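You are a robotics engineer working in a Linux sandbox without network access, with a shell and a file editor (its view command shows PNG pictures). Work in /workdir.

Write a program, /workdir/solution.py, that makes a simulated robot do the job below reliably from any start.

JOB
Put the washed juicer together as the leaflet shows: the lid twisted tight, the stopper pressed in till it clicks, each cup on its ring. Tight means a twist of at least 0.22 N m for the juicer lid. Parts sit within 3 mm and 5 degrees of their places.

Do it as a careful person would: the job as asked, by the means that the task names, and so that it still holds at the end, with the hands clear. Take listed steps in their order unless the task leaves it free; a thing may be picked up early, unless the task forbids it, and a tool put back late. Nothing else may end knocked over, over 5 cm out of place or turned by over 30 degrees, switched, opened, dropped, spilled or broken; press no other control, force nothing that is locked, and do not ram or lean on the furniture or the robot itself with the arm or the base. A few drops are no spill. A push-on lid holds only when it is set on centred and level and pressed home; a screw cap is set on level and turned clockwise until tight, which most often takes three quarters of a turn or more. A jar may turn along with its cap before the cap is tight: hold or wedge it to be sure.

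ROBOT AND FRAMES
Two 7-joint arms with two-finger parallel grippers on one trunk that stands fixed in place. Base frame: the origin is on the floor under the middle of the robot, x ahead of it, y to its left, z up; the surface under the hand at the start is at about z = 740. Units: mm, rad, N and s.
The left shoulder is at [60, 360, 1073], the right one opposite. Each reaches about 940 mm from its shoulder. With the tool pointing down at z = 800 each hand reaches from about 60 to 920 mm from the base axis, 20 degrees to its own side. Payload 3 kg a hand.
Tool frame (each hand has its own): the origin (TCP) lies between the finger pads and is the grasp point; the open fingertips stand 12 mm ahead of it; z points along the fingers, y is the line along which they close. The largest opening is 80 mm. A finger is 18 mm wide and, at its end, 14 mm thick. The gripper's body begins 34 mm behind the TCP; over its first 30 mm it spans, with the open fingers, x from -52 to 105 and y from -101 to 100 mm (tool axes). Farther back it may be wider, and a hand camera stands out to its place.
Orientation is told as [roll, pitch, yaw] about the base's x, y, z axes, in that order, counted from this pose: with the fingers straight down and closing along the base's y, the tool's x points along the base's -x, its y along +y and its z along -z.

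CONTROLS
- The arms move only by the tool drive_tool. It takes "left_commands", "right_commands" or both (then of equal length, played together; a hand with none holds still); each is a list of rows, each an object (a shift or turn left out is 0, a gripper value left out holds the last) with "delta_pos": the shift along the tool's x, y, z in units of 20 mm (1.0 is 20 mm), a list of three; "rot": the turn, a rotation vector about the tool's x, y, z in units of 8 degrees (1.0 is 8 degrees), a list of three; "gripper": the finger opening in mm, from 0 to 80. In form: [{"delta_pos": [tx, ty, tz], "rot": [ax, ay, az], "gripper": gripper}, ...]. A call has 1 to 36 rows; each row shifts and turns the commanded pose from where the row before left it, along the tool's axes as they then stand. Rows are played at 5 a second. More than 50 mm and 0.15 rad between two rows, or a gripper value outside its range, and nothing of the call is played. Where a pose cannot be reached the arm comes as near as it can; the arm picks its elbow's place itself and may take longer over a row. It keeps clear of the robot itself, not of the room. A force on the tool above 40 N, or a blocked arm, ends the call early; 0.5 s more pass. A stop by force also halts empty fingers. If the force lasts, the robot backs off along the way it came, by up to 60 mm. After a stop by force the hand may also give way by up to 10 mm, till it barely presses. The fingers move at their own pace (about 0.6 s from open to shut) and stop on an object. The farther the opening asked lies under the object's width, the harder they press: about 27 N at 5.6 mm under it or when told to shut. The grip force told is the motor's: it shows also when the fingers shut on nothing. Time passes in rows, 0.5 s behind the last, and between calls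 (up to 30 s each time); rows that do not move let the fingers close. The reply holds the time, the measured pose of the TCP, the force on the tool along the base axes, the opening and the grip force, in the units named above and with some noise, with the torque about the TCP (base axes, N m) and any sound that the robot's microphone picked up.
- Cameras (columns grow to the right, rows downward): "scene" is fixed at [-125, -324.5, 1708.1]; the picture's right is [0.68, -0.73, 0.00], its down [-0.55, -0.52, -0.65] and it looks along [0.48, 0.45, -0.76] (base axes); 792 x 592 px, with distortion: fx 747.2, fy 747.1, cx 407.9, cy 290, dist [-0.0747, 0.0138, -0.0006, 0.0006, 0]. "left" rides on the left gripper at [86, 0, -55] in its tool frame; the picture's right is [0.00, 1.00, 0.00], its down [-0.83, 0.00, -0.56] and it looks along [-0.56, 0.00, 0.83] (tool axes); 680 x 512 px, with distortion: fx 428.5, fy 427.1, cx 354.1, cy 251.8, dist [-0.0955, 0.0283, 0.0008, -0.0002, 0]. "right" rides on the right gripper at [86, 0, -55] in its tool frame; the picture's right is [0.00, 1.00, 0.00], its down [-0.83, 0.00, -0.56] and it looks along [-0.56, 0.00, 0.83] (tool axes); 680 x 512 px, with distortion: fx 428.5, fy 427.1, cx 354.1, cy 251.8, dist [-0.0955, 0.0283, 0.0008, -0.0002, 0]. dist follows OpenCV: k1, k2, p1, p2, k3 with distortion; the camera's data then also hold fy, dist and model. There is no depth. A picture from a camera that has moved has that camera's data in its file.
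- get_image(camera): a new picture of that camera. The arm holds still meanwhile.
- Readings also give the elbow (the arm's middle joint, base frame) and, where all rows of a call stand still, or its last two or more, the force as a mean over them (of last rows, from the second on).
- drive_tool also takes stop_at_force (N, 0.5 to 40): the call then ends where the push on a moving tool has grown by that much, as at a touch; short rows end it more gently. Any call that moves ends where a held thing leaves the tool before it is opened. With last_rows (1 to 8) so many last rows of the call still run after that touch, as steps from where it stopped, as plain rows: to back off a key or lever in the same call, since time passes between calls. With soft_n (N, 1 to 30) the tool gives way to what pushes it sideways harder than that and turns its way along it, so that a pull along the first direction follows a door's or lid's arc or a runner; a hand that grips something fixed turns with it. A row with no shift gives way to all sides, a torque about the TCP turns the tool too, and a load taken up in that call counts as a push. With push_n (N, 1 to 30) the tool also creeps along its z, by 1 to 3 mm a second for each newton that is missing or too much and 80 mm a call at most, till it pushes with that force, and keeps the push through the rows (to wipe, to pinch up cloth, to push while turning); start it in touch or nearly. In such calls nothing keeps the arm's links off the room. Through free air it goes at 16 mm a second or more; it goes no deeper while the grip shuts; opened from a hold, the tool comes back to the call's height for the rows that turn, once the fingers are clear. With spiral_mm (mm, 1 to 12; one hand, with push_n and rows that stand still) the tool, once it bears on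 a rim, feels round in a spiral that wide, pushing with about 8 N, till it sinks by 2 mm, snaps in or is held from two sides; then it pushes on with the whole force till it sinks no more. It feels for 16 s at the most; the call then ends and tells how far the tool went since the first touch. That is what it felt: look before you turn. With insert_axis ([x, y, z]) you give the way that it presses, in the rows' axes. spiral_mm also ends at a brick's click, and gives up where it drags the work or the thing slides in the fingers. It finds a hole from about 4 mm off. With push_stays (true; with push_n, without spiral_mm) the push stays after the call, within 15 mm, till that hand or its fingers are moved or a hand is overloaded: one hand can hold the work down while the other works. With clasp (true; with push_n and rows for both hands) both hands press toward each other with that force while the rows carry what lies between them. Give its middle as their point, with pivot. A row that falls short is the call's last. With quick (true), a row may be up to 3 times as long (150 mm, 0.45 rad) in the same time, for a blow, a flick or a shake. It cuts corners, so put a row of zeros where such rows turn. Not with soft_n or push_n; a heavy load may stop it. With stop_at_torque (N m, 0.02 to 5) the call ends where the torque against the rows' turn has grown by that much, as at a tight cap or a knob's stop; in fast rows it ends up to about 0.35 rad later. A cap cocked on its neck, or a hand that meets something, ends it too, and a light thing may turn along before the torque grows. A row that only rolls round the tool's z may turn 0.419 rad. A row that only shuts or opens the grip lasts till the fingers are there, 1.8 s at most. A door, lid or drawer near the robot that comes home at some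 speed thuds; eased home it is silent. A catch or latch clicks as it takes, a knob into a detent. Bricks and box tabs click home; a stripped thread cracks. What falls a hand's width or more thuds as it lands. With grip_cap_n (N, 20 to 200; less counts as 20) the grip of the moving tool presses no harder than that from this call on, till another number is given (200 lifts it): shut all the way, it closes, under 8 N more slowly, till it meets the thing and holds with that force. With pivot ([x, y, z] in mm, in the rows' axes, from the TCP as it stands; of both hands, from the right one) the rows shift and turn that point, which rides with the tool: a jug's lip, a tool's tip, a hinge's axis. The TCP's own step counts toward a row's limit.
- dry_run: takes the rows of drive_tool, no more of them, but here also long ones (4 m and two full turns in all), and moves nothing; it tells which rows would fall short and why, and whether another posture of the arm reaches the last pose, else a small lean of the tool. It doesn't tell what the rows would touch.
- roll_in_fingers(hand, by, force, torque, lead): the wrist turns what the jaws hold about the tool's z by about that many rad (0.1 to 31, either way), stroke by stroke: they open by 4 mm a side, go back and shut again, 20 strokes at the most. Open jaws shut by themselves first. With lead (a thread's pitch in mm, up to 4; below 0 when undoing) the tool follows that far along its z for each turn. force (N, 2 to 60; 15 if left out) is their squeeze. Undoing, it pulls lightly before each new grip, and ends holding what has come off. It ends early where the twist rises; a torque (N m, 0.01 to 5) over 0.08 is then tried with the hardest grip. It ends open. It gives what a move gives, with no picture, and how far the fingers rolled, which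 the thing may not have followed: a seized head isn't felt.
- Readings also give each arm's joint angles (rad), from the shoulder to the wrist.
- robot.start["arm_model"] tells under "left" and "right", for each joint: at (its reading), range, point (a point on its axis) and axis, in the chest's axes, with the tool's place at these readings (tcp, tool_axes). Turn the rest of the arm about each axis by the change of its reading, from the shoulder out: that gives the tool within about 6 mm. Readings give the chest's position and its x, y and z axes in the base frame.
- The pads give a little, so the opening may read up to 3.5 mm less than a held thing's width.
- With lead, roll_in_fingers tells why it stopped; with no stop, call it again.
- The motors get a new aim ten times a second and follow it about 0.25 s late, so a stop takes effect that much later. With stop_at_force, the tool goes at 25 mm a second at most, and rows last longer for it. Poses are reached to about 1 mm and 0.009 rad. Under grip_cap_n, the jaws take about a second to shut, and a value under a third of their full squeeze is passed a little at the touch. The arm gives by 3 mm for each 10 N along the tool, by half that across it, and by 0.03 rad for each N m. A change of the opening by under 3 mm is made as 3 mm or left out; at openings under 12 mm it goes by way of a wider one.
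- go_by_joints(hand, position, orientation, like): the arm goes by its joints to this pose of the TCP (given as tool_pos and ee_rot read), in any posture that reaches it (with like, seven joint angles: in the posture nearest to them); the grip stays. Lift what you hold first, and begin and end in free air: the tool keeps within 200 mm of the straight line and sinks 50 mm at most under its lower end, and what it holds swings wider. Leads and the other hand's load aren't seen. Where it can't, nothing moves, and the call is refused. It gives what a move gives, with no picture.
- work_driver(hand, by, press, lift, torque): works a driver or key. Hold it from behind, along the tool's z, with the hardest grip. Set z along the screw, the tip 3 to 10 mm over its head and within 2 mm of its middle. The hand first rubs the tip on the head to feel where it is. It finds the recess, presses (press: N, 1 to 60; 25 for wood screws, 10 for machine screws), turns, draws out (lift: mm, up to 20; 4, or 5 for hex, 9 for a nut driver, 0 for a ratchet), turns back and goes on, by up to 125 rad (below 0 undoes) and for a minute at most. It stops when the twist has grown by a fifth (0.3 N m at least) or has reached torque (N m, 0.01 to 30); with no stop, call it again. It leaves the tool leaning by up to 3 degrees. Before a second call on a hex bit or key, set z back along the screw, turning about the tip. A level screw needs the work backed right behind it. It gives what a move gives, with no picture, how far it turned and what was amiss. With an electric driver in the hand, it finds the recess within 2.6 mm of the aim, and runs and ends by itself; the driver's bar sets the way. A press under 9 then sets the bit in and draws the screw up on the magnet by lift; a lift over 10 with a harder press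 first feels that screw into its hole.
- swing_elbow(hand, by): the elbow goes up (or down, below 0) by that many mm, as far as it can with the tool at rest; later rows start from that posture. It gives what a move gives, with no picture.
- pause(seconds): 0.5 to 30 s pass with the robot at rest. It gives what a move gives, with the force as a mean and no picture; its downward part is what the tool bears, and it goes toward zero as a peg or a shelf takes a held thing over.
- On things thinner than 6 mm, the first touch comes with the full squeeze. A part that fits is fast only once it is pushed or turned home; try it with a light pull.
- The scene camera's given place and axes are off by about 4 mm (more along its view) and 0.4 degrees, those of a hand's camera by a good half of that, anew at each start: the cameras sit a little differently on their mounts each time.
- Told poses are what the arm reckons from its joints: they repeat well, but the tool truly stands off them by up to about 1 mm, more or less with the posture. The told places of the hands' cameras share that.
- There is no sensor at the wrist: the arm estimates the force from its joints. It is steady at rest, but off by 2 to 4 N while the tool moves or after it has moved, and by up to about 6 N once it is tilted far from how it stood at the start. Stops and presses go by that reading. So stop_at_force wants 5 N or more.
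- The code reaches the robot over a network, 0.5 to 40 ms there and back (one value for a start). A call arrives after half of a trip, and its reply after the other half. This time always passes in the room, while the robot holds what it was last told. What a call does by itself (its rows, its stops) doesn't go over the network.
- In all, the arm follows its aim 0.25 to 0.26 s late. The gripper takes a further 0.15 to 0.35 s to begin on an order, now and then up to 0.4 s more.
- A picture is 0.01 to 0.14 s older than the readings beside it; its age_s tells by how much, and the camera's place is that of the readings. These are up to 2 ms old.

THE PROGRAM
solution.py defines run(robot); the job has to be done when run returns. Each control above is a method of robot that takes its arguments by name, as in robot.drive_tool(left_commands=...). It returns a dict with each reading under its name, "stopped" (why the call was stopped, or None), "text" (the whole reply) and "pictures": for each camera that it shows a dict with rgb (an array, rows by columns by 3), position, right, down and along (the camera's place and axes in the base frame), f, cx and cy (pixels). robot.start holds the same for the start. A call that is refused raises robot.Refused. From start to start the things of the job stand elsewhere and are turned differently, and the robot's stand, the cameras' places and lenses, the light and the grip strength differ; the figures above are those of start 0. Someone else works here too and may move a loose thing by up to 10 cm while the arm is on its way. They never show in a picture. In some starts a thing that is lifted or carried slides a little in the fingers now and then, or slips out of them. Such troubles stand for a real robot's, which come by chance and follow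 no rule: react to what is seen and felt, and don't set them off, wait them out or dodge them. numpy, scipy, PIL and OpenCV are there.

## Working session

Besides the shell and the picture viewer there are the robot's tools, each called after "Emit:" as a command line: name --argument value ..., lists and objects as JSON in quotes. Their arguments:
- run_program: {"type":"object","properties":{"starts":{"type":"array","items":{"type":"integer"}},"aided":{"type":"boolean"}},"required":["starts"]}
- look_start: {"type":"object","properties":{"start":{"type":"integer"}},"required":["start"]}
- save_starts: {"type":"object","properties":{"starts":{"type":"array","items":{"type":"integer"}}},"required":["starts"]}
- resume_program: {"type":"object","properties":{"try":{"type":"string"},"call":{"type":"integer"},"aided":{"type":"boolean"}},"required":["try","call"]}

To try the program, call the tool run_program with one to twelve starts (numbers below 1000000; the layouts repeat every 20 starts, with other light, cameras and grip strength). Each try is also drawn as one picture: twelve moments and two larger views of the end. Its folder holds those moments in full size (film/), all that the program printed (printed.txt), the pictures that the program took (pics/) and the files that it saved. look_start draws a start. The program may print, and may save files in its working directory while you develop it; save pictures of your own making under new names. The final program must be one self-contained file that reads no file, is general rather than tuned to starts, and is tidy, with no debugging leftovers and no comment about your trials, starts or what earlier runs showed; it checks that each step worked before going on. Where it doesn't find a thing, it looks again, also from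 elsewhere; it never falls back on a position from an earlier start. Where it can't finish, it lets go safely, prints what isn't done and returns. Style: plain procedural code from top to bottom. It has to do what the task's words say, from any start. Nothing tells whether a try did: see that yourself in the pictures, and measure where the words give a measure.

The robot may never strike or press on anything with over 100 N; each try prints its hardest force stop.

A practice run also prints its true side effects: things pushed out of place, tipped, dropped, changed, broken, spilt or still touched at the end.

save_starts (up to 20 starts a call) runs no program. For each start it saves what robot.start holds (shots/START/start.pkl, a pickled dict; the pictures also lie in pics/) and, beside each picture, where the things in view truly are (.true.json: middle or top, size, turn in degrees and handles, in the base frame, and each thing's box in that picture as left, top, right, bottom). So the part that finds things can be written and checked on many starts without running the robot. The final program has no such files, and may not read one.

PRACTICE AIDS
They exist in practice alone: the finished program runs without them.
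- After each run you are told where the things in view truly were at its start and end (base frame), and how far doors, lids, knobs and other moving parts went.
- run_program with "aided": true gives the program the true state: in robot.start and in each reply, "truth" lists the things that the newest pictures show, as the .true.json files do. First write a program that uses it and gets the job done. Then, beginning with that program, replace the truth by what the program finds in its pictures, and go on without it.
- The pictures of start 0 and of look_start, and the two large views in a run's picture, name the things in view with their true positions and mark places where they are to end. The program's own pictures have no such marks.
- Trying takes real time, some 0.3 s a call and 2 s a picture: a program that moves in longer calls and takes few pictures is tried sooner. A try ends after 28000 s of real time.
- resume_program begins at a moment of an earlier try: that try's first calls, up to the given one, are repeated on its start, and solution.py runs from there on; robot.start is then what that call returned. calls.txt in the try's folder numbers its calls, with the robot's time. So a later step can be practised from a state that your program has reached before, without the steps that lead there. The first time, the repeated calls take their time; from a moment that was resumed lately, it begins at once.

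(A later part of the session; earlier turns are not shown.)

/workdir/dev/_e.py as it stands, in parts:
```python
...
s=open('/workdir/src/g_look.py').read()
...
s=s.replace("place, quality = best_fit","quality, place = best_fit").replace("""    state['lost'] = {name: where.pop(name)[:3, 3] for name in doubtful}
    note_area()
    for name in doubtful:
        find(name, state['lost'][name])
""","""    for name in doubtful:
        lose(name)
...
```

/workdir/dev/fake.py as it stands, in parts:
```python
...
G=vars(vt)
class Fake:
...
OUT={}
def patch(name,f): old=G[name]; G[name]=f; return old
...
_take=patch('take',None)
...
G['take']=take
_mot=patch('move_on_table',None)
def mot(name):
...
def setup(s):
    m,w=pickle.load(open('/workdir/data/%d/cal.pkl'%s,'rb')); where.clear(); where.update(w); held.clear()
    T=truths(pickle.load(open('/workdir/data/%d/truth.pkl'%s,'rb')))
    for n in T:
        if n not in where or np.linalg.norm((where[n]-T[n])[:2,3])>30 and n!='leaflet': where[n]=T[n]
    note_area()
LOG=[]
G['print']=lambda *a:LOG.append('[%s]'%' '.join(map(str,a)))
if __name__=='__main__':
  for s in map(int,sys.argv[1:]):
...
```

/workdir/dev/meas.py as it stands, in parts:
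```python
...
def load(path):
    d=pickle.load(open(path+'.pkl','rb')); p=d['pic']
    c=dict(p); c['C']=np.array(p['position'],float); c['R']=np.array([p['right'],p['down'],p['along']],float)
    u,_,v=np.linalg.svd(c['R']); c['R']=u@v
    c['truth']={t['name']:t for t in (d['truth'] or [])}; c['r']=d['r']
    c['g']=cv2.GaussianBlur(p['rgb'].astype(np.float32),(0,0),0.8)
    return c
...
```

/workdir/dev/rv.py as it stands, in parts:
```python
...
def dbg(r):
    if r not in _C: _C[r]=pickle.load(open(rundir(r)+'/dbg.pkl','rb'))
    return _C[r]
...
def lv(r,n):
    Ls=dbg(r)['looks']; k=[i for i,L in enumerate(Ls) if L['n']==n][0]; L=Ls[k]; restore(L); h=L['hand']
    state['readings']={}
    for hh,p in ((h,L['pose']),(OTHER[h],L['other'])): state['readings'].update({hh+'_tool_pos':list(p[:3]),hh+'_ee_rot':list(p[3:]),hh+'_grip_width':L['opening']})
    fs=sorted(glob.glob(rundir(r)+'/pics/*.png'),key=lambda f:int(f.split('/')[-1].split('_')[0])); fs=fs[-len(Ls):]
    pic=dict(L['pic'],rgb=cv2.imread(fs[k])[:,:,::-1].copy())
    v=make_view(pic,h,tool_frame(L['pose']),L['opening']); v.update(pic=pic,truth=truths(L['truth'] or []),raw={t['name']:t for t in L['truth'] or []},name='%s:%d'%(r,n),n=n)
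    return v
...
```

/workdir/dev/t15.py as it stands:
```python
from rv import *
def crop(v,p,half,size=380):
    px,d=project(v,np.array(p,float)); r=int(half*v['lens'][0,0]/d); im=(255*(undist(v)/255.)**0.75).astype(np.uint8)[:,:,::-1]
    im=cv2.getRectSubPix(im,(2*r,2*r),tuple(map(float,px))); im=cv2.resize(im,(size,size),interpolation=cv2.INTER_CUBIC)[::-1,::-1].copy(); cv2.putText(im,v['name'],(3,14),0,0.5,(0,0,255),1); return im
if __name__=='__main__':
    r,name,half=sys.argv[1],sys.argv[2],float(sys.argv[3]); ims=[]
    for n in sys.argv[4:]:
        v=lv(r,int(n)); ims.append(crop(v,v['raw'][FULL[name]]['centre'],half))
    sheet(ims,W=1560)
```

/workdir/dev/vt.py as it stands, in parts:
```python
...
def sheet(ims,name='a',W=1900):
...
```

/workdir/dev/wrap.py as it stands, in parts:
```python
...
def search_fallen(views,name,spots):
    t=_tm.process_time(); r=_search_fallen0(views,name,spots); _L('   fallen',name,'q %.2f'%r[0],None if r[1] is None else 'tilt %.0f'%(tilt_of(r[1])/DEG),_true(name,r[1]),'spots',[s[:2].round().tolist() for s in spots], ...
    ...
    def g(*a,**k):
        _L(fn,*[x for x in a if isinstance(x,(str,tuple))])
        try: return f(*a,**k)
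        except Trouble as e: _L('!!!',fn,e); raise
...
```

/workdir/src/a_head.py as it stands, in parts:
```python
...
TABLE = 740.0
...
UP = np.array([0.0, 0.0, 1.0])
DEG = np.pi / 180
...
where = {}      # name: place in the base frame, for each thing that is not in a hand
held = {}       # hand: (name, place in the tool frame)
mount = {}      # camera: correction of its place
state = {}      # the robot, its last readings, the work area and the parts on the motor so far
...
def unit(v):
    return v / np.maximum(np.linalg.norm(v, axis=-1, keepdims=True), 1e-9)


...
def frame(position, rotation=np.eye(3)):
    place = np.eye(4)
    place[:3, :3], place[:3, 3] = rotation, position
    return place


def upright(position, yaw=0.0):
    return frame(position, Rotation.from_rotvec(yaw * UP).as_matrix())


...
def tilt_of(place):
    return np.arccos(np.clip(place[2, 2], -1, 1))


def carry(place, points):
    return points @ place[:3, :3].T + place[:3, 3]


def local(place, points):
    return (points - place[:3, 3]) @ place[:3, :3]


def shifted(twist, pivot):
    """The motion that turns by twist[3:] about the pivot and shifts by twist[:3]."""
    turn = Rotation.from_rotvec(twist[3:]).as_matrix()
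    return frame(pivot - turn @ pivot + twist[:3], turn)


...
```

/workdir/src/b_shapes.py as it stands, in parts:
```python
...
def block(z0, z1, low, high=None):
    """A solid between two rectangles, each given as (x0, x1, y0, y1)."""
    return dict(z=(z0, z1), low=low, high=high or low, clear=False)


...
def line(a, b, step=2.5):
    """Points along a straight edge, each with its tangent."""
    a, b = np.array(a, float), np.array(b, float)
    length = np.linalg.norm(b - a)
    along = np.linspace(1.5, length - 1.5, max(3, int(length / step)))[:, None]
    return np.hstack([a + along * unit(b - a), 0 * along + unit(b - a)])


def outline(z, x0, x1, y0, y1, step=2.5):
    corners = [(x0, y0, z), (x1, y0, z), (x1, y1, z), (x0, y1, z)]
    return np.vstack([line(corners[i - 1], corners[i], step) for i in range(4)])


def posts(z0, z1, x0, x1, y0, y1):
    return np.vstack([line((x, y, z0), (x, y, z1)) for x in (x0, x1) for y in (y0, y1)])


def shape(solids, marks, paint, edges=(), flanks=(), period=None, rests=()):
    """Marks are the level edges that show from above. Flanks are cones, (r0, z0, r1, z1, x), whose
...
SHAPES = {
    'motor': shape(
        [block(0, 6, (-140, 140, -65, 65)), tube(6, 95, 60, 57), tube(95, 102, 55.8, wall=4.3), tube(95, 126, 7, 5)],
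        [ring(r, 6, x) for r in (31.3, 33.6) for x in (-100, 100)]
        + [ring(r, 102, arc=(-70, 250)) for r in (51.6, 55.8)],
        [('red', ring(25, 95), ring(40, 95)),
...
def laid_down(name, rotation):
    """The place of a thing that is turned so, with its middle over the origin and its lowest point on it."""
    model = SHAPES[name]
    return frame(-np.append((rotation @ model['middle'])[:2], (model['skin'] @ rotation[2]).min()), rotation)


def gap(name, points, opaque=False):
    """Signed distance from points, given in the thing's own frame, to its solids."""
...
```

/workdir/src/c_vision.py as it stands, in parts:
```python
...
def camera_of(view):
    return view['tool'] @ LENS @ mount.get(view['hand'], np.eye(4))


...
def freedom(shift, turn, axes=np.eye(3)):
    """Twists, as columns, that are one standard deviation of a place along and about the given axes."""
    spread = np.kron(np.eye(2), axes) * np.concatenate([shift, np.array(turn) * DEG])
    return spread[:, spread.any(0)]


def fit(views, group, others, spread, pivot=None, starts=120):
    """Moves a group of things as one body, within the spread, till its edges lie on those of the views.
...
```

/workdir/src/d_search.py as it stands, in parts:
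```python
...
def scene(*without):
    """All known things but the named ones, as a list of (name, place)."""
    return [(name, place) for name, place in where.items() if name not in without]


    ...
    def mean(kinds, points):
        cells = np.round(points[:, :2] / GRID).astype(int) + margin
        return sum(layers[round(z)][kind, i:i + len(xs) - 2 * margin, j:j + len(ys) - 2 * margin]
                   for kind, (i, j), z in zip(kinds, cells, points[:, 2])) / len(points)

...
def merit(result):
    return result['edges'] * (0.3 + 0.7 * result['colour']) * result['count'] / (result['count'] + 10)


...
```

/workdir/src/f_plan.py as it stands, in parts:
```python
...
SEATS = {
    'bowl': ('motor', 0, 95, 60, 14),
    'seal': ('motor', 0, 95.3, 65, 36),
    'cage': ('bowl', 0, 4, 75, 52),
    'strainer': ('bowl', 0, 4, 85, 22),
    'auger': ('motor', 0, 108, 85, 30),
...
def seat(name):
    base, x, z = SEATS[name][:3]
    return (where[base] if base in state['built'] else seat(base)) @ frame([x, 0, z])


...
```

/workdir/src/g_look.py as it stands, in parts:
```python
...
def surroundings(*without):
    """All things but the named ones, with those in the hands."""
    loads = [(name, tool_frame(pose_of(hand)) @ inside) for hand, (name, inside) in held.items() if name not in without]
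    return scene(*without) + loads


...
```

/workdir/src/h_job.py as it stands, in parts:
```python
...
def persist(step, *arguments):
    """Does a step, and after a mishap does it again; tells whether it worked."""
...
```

View /workdir/pics/a.png

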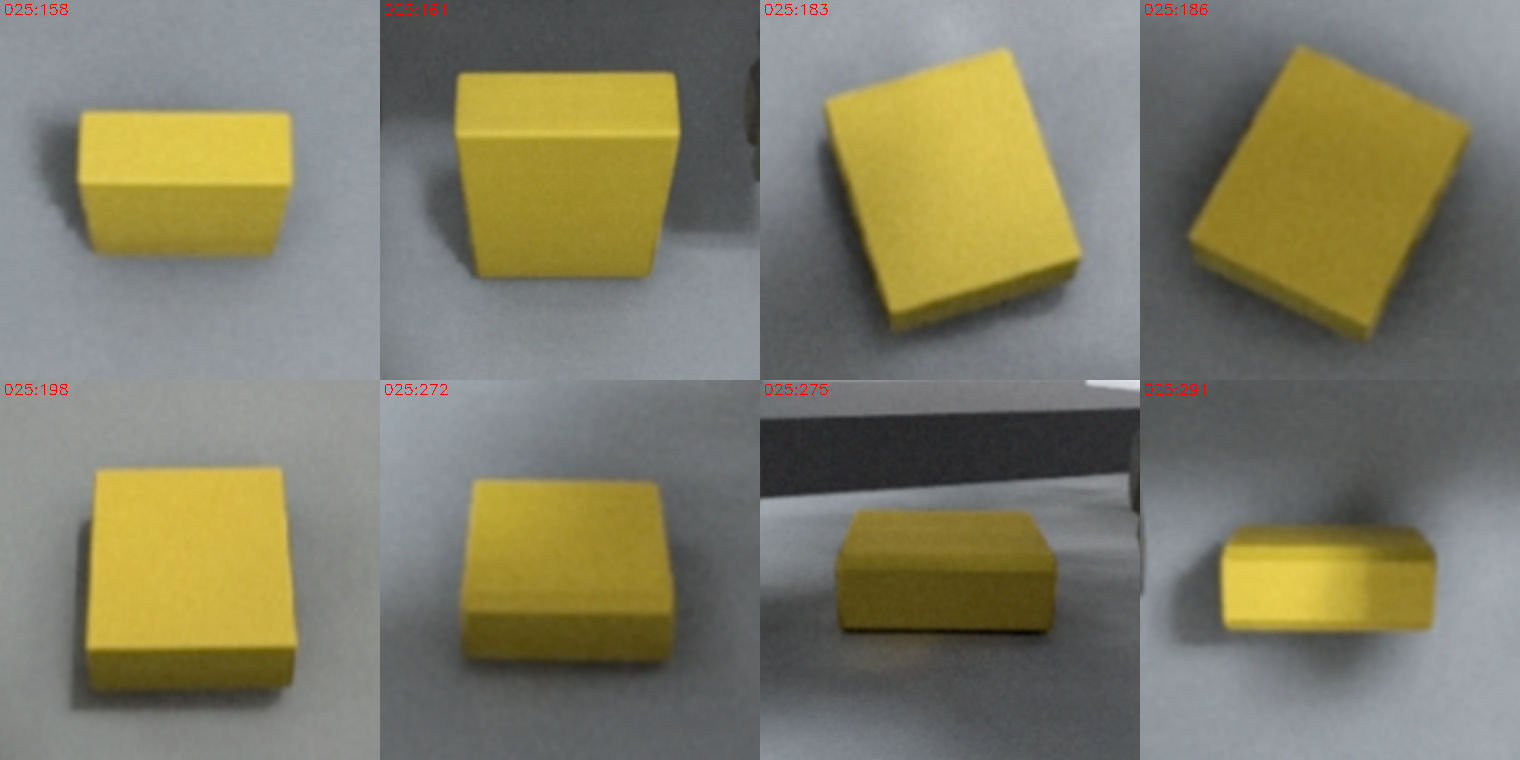

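```bash
cd /workdir/dev && export OMP_NUM_THREADS=1 OPENBLAS_NUM_THREADS=1; cat > fake2.py <<'EOF'
"""fallen parts on the stand-in: python fake2.py part[,part] first count [v]"""
from fake import *
import fake
def rest_of(name,P):
    z=P[2,:3]; best=None
    for rest in [(0,0)]+SHAPES[name]['rests']:
        R=Rotation.from_rotvec(np.array([*rest,0])*DEG).as_matrix(); per=SHAPES[name]['period']
        for spin in ([np.arctan2(z[1],z[0])-np.arctan2(R[2,1],R[2,0])] if not per else np.arange(0,2*np.pi,per)):
            zz=(R@upright([0,0,0],-spin)[:3,:3])[2]
            if best is None or zz@z>best[0]: best=(zz@z,zz)
    a,b=P[:3,:3]@best[1],UP; ax=np.cross(a,b); R=Rotation.from_rotvec(unit(ax)*np.arccos(np.clip(a@b,-1,1))).as_matrix()@P[:3,:3]
    return frame([*carry(P,SHAPES[name]['middle'])[:2],TABLE])@laid_down(name,R)
_lose=patch('lose',None)
def lose(name): OUT['P']=where[name].copy(); _lose(name)
G['lose']=lose
def find(name): where[name]=rest_of(name,OUT['P']); del state['lost'][name]; LOG.append('t%d'%round(tilt_of(where[name])/DEG))
G['find']=find
def take(name,key,pose):
    OUT.update(taking=True,width=key[1][1]-1); LOG.append('%s z%d p%d'%(key[0][0],key[1][0],key[2]))
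    try: fake._take(name,key,pose)
    finally: OUT['taking']=False
G['take']=take; G['move_on_table']=fake._mot
def scenario(name,seed):
    R=np.random.default_rng(seed); s=20+seed%20; r=Fake()
    state.update(robot=r, readings=r.start, area=(470,-470,900), built=['motor'], failed=[], blocked=[], lost={}, snapped=False); setup(s)
    for other in list(SEATS)[:list(SEATS).index(name)]: where[other]=seat(other); state['built'].append(other)
    rests=SHAPES[name]['rests']; old=where.pop(name)
    for _ in range(200):
        rest=rests[0 if R.random()<0.6 else R.integers(len(rests))]
        spot=old[:3,3]+max(R.uniform(-0.6,0.8),0)*(where['motor']-old)[:3,3]+[*R.normal(0,40,2),0]; spot[2]=TABLE
        P=upright(spot,R.uniform(0,7))@laid_down(name,Rotation.from_rotvec(np.array([*rest,0])*DEG).as_matrix())
        sk=carry(P,SHAPES[name]['skin'])
        if min(gap(o,local(Q,sk)).min() for o,Q in scene())>1 and spot[0]>state['table'][:,0].min()-20: break
    where[name]=P; return s,rest,spot
if __name__=='__main__':
  for name in sys.argv[1].split(','):
    ok=0; n=int(sys.argv[3]); takes=0; t=time.time()
    for seed in range(int(sys.argv[2]),int(sys.argv[2])+n):
        LOG.clear(); s,rest,spot=scenario(name,seed)
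        try: good=persist(put_on,name)
        except Exception: LOG.append(traceback.format_exc()[-700:]); good=False
        ok+=good; takes+=sum(' z' in l for l in LOG)*good
        if not good or len(sys.argv)>4:
            msgs=[]; [msgs.append(l) for l in LOG if l not in msgs or not l.startswith('[')]
            print(' ',name,seed,rest,spot[:2].round().tolist(),', '.join(msgs)[:260])
    print(name,'ok %d/%d'%(ok,n),'takes %.1f'%(takes/max(ok,1)),'%.0fs'%(time.time()-t),flush=True)
EOF
(timeout 550 python fake2.py auger,gate,stopper,pusher,strainer 0 10 > /tmp/f1.txt 2>&1 & timeout 550 python fake2.py "bowl,cage,lid,hopper,pulp cup,seal" 0 10 > /tmp/f2.txt 2>&1; wait); cat /tmp/f1.txt /tmp/f2.txt | cut -c1-220
```

```text
  auger 4 (0, 120) [349.0, -129.0] [Trouble: no hand can get at the auger]
  auger 7 (0, 120) [342.0, -233.0] r z68 p-65, [Trouble: no clear way for the right hand]
  auger 9 (0, 120) [602.0, -21.0] [Trouble: no hand can get at the auger]
auger ok 7/10 takes 2.6 28s
  gate 1 (0, 180) [462.0, 272.0] l z10 p-130, t90, r z20 p-60, [Trouble: no room on the table for the gate]
  gate 3 (0, 90) [757.0, -235.0] r z20 p-90, t90, r z20 p-70, t90, r z20 p-70, t90, r z20 p-70, t90, [Trouble: no hand can bring the gate to its seat], r z20 p-70, t90, r z20 p-70, t90, r z20 p-70, t90, r z20 p-70, t90, 
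  gate 5 (0, 90) [730.0, 34.0] [Trouble: no hand can get at the gate]
  gate 6 (0, 90) [642.0, -50.0] [Trouble: no hand can get at the gate]
  gate 8 (0, 90) [548.0, 102.0] r z20 p-110, t90, r z20 p-60, [Trouble: no room on the table for the gate]
gate ok 5/10 takes 2.6 142s
  stopper 0 (0, 90) [352.0, -190.0] l z2 p-100, t90, r z18 p-60, [Trouble: no room on the table for the stopper]
  stopper 2 (0, 66) [512.0, -273.0] [Trouble: no hand can get at the stopper]
  stopper 7 (0, 66) [605.0, 32.0] [Trouble: no hand can get at the stopper]
  stopper 8 (0, 66) [576.0, 71.0] [Trouble: no hand can get at the stopper]
  stopper 9 (0, 180) [696.0, 262.0] l z2 p-140, t90, l z18 p-60, [Trouble: no room on the table for the stopper]
stopper ok 5/10 takes 2.8 78s
  pusher 8 (0, 84) [574.0, 30.0] [Trouble: no hand can get at the pusher]
pusher ok 9/10 takes 2.2 18s
strainer ok 10/10 takes 2.3 30s
  bowl 0 (0, 180) [703.0, 453.0] [Trouble: no hand can get at the bowl]
  bowl 1 (0, 180) [685.0, 391.0] [Trouble: no hand can get at the bowl]
  bowl 2 (-90, 0) [701.0, 240.0] [Trouble: no hand can get at the bowl]
  bowl 5 (-90, 0) [724.0, 302.0] l z40 p-40, [Trouble: no room on the table for the bowl]
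  bowl 8 (-90, 0) [855.0, 432.0] [Trouble: no hand can get at the bowl]
  bowl 9 (0, 180) [820.0, 336.0] [Trouble: no hand can get at the bowl]
bowl ok 4/10 takes 2.0 51s
  cage 4 (0, 180) [435.0, 263.0] l z3 p-140, t90, l z3 p-125, t90, l z3 p-125, t90, l z3 p-125, t90, [Trouble: no hand can bring the cage to its seat], l z3 p-125, t90, l z3 p-125, t90, l z3 p-125, t90, l z3 p-125, t90, 
cage ok 9/10 takes 2.4 86s
  lid 1 (0, 113) [571.0, -105.0] [Trouble: no hand can get at the lid]
  lid 2 (0, 113) [691.0, -154.0] r z81 p-75, t113, [Trouble: no hand can get at the lid]
  lid 3 (0, 113) [350.0, -176.0] r z81 p-75, t113, r z81 p-80, t113, r z81 p-80, t113, r z81 p-80, t113, [Trouble: no hand can bring the lid to its seat], r z81 p-80, t113, r z81 p-80, t113, r z81 p-80, t113, r z81 p-80,
  lid 5 (0, 113) [631.0, -235.0] [Trouble: no hand can get at the lid]
  lid 6 (0, 113) [594.0, -231.0] [Trouble: no hand can get at the lid]
  lid 7 (0, 113) [559.0, -259.0] [Trouble: no hand can get at the lid]
  lid 8 (0, 113) [689.0, -122.0] l z81 p-80, t113, l z81 p-80, t113, l z81 p-80, t113, l z81 p-80, t113, [Trouble: no hand can bring the lid to its seat], l z81 p-80, t113, l z81 p-80, t113, l z81 p-80, t113, l z81 p-80,
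lid ok 3/10 takes 2.0 65s
hopper ok 10/10 takes 2.3 39s
pulp cup ok 10/10 takes 2.0 26s
  seal 0 (0, 180) [562.0, 463.0] [Trouble: no hand can get at the seal]
  seal 1 (0, 180) [330.0, -130.0] [Trouble: no hand can get at the seal]
  seal 2 (0, 90) [759.0, -48.0] [Trouble: no hand can get at the seal]
  seal 3 (0, 90) [333.0, 46.0] r z8 p-80, t90, r z8 p-85, t90, r z8 p-85, t90, r z8 p-85, t90, [Trouble: no hand can bring the seal to its seat], r z8 p-85, t90, r z8 p-85, t90, r z8 p-85, t90, r z8 p-85, t90, r z8 p-85,
  seal 5 (0, 90) [454.0, 167.0] l z8 p95, t90, l z8 p90, t90, l z8 p90, t90, l z8 p90, t90, [Trouble: no hand can bring the seal to its seat], l z8 p90, t90, l z8 p90, t90, l z8 p90, t90, l z8 p90, t90, l z8 p90, t90, l 
  seal 6 (0, 90) [447.0, 157.0] l z8 p-75, t90, l z8 p-60, [Trouble: no room on the table for the seal]
  seal 7 (0, 90) [411.0, -25.0] [Trouble: no hand can get at the seal]
  seal 8 (0, 90) [562.0, 99.0] r z8 p-115, t90, r z8 p125, t90, r z8 p125, t90, r z8 p125, t90, [Trouble: no hand can bring the seal to its seat], r z8 p125, t90, r z8 p125, t90, r z8 p125, t90, r z8 p125, t90, r z8 p125
  seal 9 (0, 90) [609.0, 20.0] l z8 p70, t90, l z8 p80, t90, l z8 p80, t90, l z8 p80, t90, [Trouble: no hand can bring the seal to its seat], l z8 p80, t90, l z8 p80, t90, l z8 p80, t90, l z8 p80, t90, l z8 p80, t90, l z
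seal ok 1/10 takes 2.0 120s
```

```bash
cd /workdir/dev && export OMP_NUM_THREADS=1 OPENBLAS_NUM_THREADS=1; cat > t16.py <<'EOF'
from rv import *
def gate(a,b,h,A=4.9,B=13.1,top=31.7,f=0.3):
    SHAPES['gate']=shape([block(0,h,(-a,a,-b,b),(-5,5,-13.3,13.3)),block(h, 32, (-5, 5, -13.3, 13.3))], [outline(top, -A, A, -B, B, 1.5)],
        [('yellow', outline(32, -2, 2, -10.5, 10.5))],
        [outline(f, -a, a, -b, b, 1.5), posts(h, 31, -A, A, -B, B),outline(h,-A,A,-B,B,RIDGE)],
        period=np.pi, rests=[(0, 90), (90, 0), (0, 180)])
RIDGE=4
FL=shifted(np.array([0,0,0,0,np.pi,0]),16*UP)
cases=[]
for r,n,flip in [('025',272,1),('025',275,1),('025',283,1),('025',291,1),('025',158,0),('025',161,0)]:
    v=lv(r,n); P=v['tool']@held[v['hand']][1] if held else where['gate']; cases.append((v,P@FL if flip else P,surroundings('gate'),dict(mount)))
def score(flip=False):
    out=[]
    for v,P,sc,m in cases:
        mount.update(m); Q=P@FL if flip else P
        out.append(merit(fit([v],[('gate',Q)],sc,freedom([1.5,1.5,0.5],[1,1,2]),carry(Q,16*UP))))
    return np.array(out)
for a,b,h in [(4.9,13.1,2.5),(4.2,13.1,2.5),(3.8,13.1,2.5),(3.8,12.5,2.5),(3.8,12,2.5),(3.4,12.5,2.5),(3.8,12.5,3.2),(3.8,12.5,4),(4.2,12.5,3.2)]:
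    gate(a,b,h); s=score(); print(a,b,h,s.round(2),s.mean().round(3),(s-score(True)).round(2))
EOF
python t16.py
```

```text
4.9 13.1 2.5 [0.81 0.78 0.75 0.77 0.82 0.8 ] 0.789 [ 0.   -0.01 -0.03 -0.02  0.01  0.01]
4.2 13.1 2.5 [0.7  0.74 0.71 0.77 0.85 0.82] 0.765 [-0.14 -0.01 -0.02  0.02  0.15  0.03]
3.8 13.1 2.5 [0.8  0.81 0.67 0.72 0.82 0.83] 0.773 [-0.04  0.06 -0.07 -0.04  0.11  0.17]
3.8 12.5 2.5 [0.74 0.74 0.68 0.64 0.82 0.83] 0.743 [-0.09 -0.01 -0.05 -0.11  0.18  0.24]
3.8 12 2.5 [0.71 0.71 0.63 0.64 0.82 0.83] 0.724 [-0.12 -0.04 -0.1  -0.12  0.2   0.27]
3.4 12.5 2.5 [0.82 0.76 0.76 0.7  0.82 0.82] 0.78 [ 0.03  0.01  0.02 -0.06  0.22  0.19]
3.8 12.5 3.2 [0.75 0.76 0.71 0.64 0.83 0.8 ] 0.749 [-0.07  0.02 -0.03 -0.11  0.21  0.23]
3.8 12.5 4 [0.71 0.76 0.74 0.63 0.84 0.8 ] 0.746 [-0.08  0.04 -0.   -0.11  0.24  0.24]
4.2 12.5 3.2 [0.62 0.66 0.72 0.71 0.84 0.82] 0.729 [-0.19 -0.09 -0.02 -0.04  0.24  0.11]
```

```bash
cd /workdir/dev && export OMP_NUM_THREADS=1 OPENBLAS_NUM_THREADS=1; cat > t17.py <<'EOF'
from t15 import *
ims=[]
for r,n in [('025',272),('025',275),('025',283),('025',291),('025',201),('025',237),('020_start45',272),('020_start45',275)]:
    v=lv(r,n); c=v['raw']['pulp gate']['centre']; im=crop(v,c,21,380).astype(np.float32); g=im.mean(2); m=(im[...,2]-im[...,0])>30
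    lo,hi=np.percentile(g[m],[1,99]); g=cv2.GaussianBlur(g,(0,0),1.5); gx=np.hypot(cv2.Sobel(g,-1,1,0),cv2.Sobel(g,-1,0,1))
    ims.append(np.clip(im*1.3-np.minimum(gx*12,90)[...,None],0,255).astype(np.uint8))
sheet(ims,W=1560)
EOF
python t17.py
```

```text
(no output)
```

View /workdir/pics/a.png

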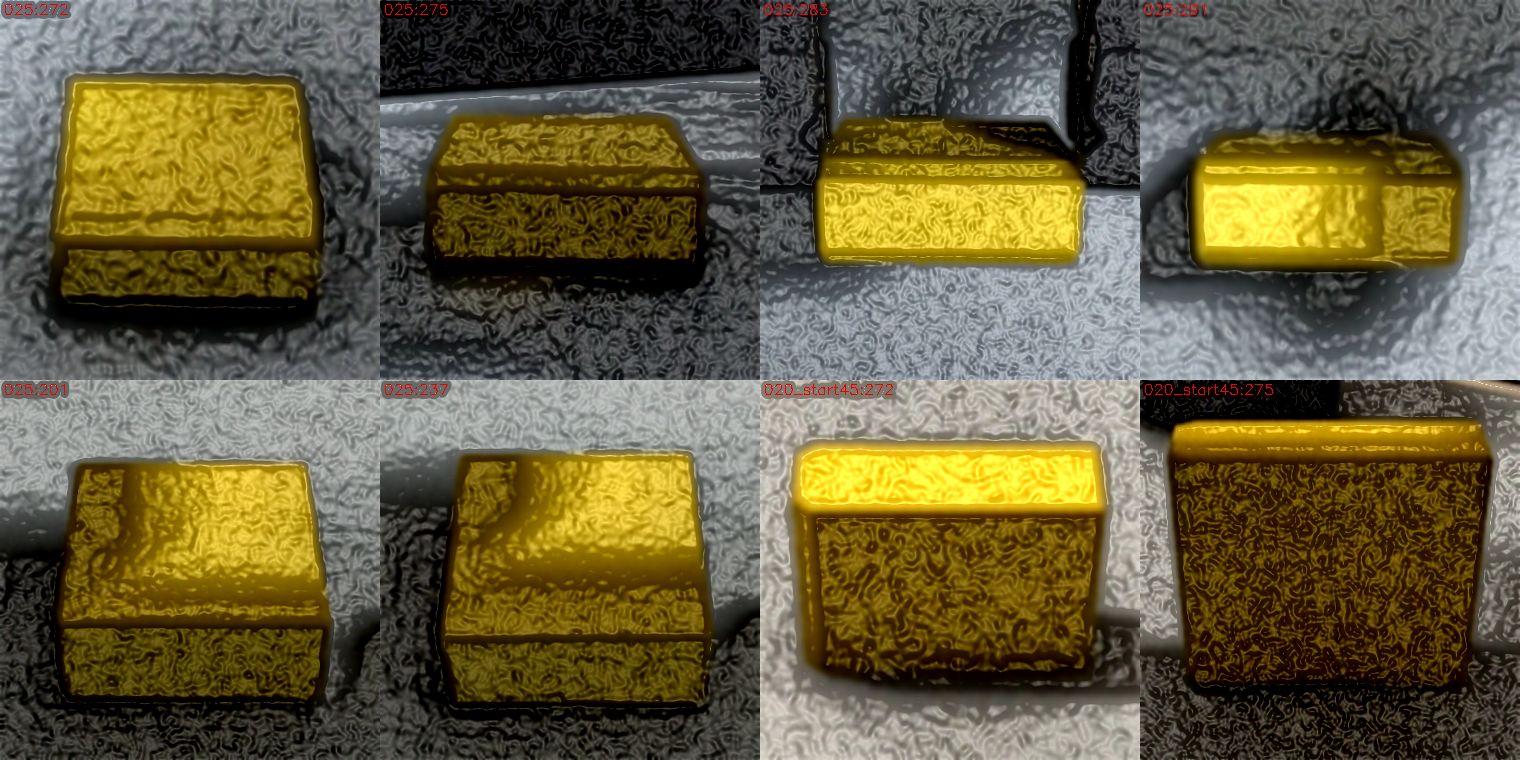

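```bash
cd /workdir/dev && export OMP_NUM_THREADS=1 OPENBLAS_NUM_THREADS=1; cat > t16.py <<'EOF'
from rv import *
def gate(a,h,f=0.2,A=4.9,B=13.1,top=31.7,st=1.0):
    SHAPES['gate']=shape([block(0,h,(-a,a,-13.3,13.3),(-5,5,-13.3,13.3)),block(h, 32, (-5, 5, -13.3, 13.3))], [outline(top, -A, A, -B, B, 1.5)],
        [('yellow', outline(32, -2, 2, -10.5, 10.5))],
        [outline(f, -a, a, -B, B, 1.5), posts(h, 31, -A, A, -B, B)]+[line((x,-B,h),(x,B,h),st) for x in (-A,A)],
        period=np.pi, rests=[(0, 90), (90, 0), (0, 180)])
FL=shifted(np.array([0,0,0,0,np.pi,0]),16*UP)
def case(r,ns,foot=None,flip=0):
    vs=[lv(r,n) for n in ns]; v=vs[-1]
    if foot is None: P=v['tool']@held[v['hand']][1] if held else where['gate']; P=P@FL if flip else P
    else:
        where.pop('gate',None); c=np.array(v['raw']['pulp gate']['centre']); P=search_fallen(vs,'gate',[np.append(c[:2],TABLE)])[1]
        if P[:3,2]@foot>0: P=P@FL
    return (vs,P,surroundings('gate'),dict(mount))
cases=[case('025',[272],flip=1),case('025',[275],flip=1),case('025',[283],flip=1),case('025',[291],flip=1),case('025',[158]),case('025',[161])]
foot=-cases[0][1][:3,2]
L=[l['n'] for l in dbg('025')['looks']]; print([n for n in L if 170<n<270])
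for ns in ([172,175,179],[183,186,189],[198],[201],[222,225,228],[234],[237],[261,264,267]):
    ns=[min(L,key=lambda l:abs(l-n)) for n in ns]; cases.append(case('025',ns,foot))
v=lv('020_start45',272); cases.append(case('020_start45',[272,275],camera_of(v)[:3,0]))
pickle.dump(cases,open('/tmp/gcases.pkl','wb'))
def score(flip=False):
    out=[]
    for vs,P,sc,m in cases:
        mount.update(m); Q=P@FL if flip else P
        out.append(merit(fit(vs,[('gate',Q)],sc,freedom([1.5,1.5,0.7],[1,1,2]),carry(Q,16*UP))))
    return np.array(out)
np.set_printoptions(linewidth=200,suppress=True)
for a,h in [(3.9,3),(3.5,3),(4.2,3),(3.9,2.3),(3.5,2.3),(3.9,3.7),(3.5,3.7)]:
    gate(a,h); s=score(); print(a,h,s.mean().round(3),(100*s).round().astype(int),(100*(s-score(True))).round().astype(int))
EOF
python t16.py
```

```text
[173, 176, 179, 183, 186, 189, 198, 201, 212, 215, 218, 222, 225, 228, 234, 237, 250, 253, 256, 260, 263, 267]
3.9 3 0.718 [80 86 71 71 86 78 58 67 67 77 66 67 71 64 68] [-2  8 -9 -8 12 19  0  2  5 11  3  6 12  9  2]
3.5 3 0.741 [88 84 78 77 85 80 58 66 68 86 66 67 78 64 68] [ 3  6 -2 -1  8 18  4  2 15 18  2 15 18  8  3]
4.2 3 0.695 [70 80 69 72 86 74 56 67 66 72 65 66 67 64 67] [ -7   2 -11  -6  15   8  -2   1  -1   3   2   1   1   7   2]
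3.9 2.3 0.734 [78 81 65 70 85 83 59 67 75 85 66 68 80 64 77] [ -9   2 -14 -10   7  16   2   2  12  20   3   2  16   4  11]
3.5 2.3 0.77 [86 88 80 78 85 85 61 66 80 84 66 72 85 64 77] [ 2  9  1 -1 12 13  4  2 18 17  3  6 19 10 12]
3.9 3.7 0.693 [76 86 74 73 86 67 56 66 66 68 65 66 61 64 66] [ 4  9 -6 -6 15 12 -1  1  4 -1  2  6  6 11  1]
3.5 3.7 0.708 [81 83 74 75 84 73 57 65 67 77 65 67 64 64 66] [ 2  6 -6 -3  8 21  5  2 14 14  2  8 12 10  1]
```

```bash
cd /workdir/dev && export OMP_NUM_THREADS=1 OPENBLAS_NUM_THREADS=1; cat > t18.py <<'EOF'
src=open('t16.py').read(); exec(src[:src.index('def case')]); cases=pickle.load(open('/tmp/gcases.pkl','rb')); exec(src[src.index('def score'):src.index('for a,h in')])
for a,h,f,A,top in [(3.5,2.3,.2,4.9,31.7),(3.2,2.3,.2,4.9,31.7),(3.0,2.3,.2,4.9,31.7),(3.2,2,.2,4.9,31.7),(3.2,2.3,0,4.9,31.8),(3.2,2.3,0,5,31.8),(3.2,2.6,0.3,5,32),(3.4,2.3,0,5,32)]:
    gate(a,h,f,A,top=top); s=score(); print(a,h,f,A,top,s.mean().round(3),(100*s).round().astype(int),(100*(s-score(True))).round().astype(int))
EOF
python t18.py
```

```text
3.5 2.3 0.2 4.9 31.7 0.771 [86 88 81 78 85 85 61 66 80 84 66 72 85 64 77] [ 2  9  1 -1 12 13  4  2 18 17  3  6 19 10 12]
3.2 2.3 0.2 4.9 31.7 0.754 [84 79 70 72 85 84 61 65 84 83 65 75 83 64 77] [ 0  0 -9 -8 16  9  6  3 20 10  4  9 18 10 12]
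3.0 2.3 0.2 4.9 31.7 0.739 [80 71 62 66 85 84 61 65 86 84 65 78 83 64 77] [ -5  -8 -18 -13  18  10   6   3  20   8   5  11  18  10  12]
3.2 2 0.2 4.9 31.7 0.764 [83 79 72 72 85 85 63 66 88 83 66 82 81 65 77] [-2  0 -8 -7 17 12  7  3 22  8  5 11 16  8 12]
3.2 2.3 0 4.9 31.8 0.754 [85 79 72 72 85 85 62 66 81 83 65 73 84 64 74] [ 1  0 -7 -8 15 11 11  5 18 13 11 10 19 10 10]
3.2 2.3 0 5 31.8 0.754 [87 80 75 74 84 85 62 66 82 80 64 74 80 64 74] [ 1  1 -6 -6 14 13 11  5 19 13 11 12 14 10 10]
3.2 2.6 0.3 5 32 0.752 [87 80 74 74 84 85 60 66 82 80 65 74 80 64 74] [ 1  1 -6 -6 14 12  3  5 19 15 12 11 16  8 10]
3.4 2.3 0 5 32 0.765 [89 87 83 80 83 87 61 66 80 79 63 74 81 62 71] [ 3  8  3  0 11 19  5 11 16 15  8 10 17  7 10]
```

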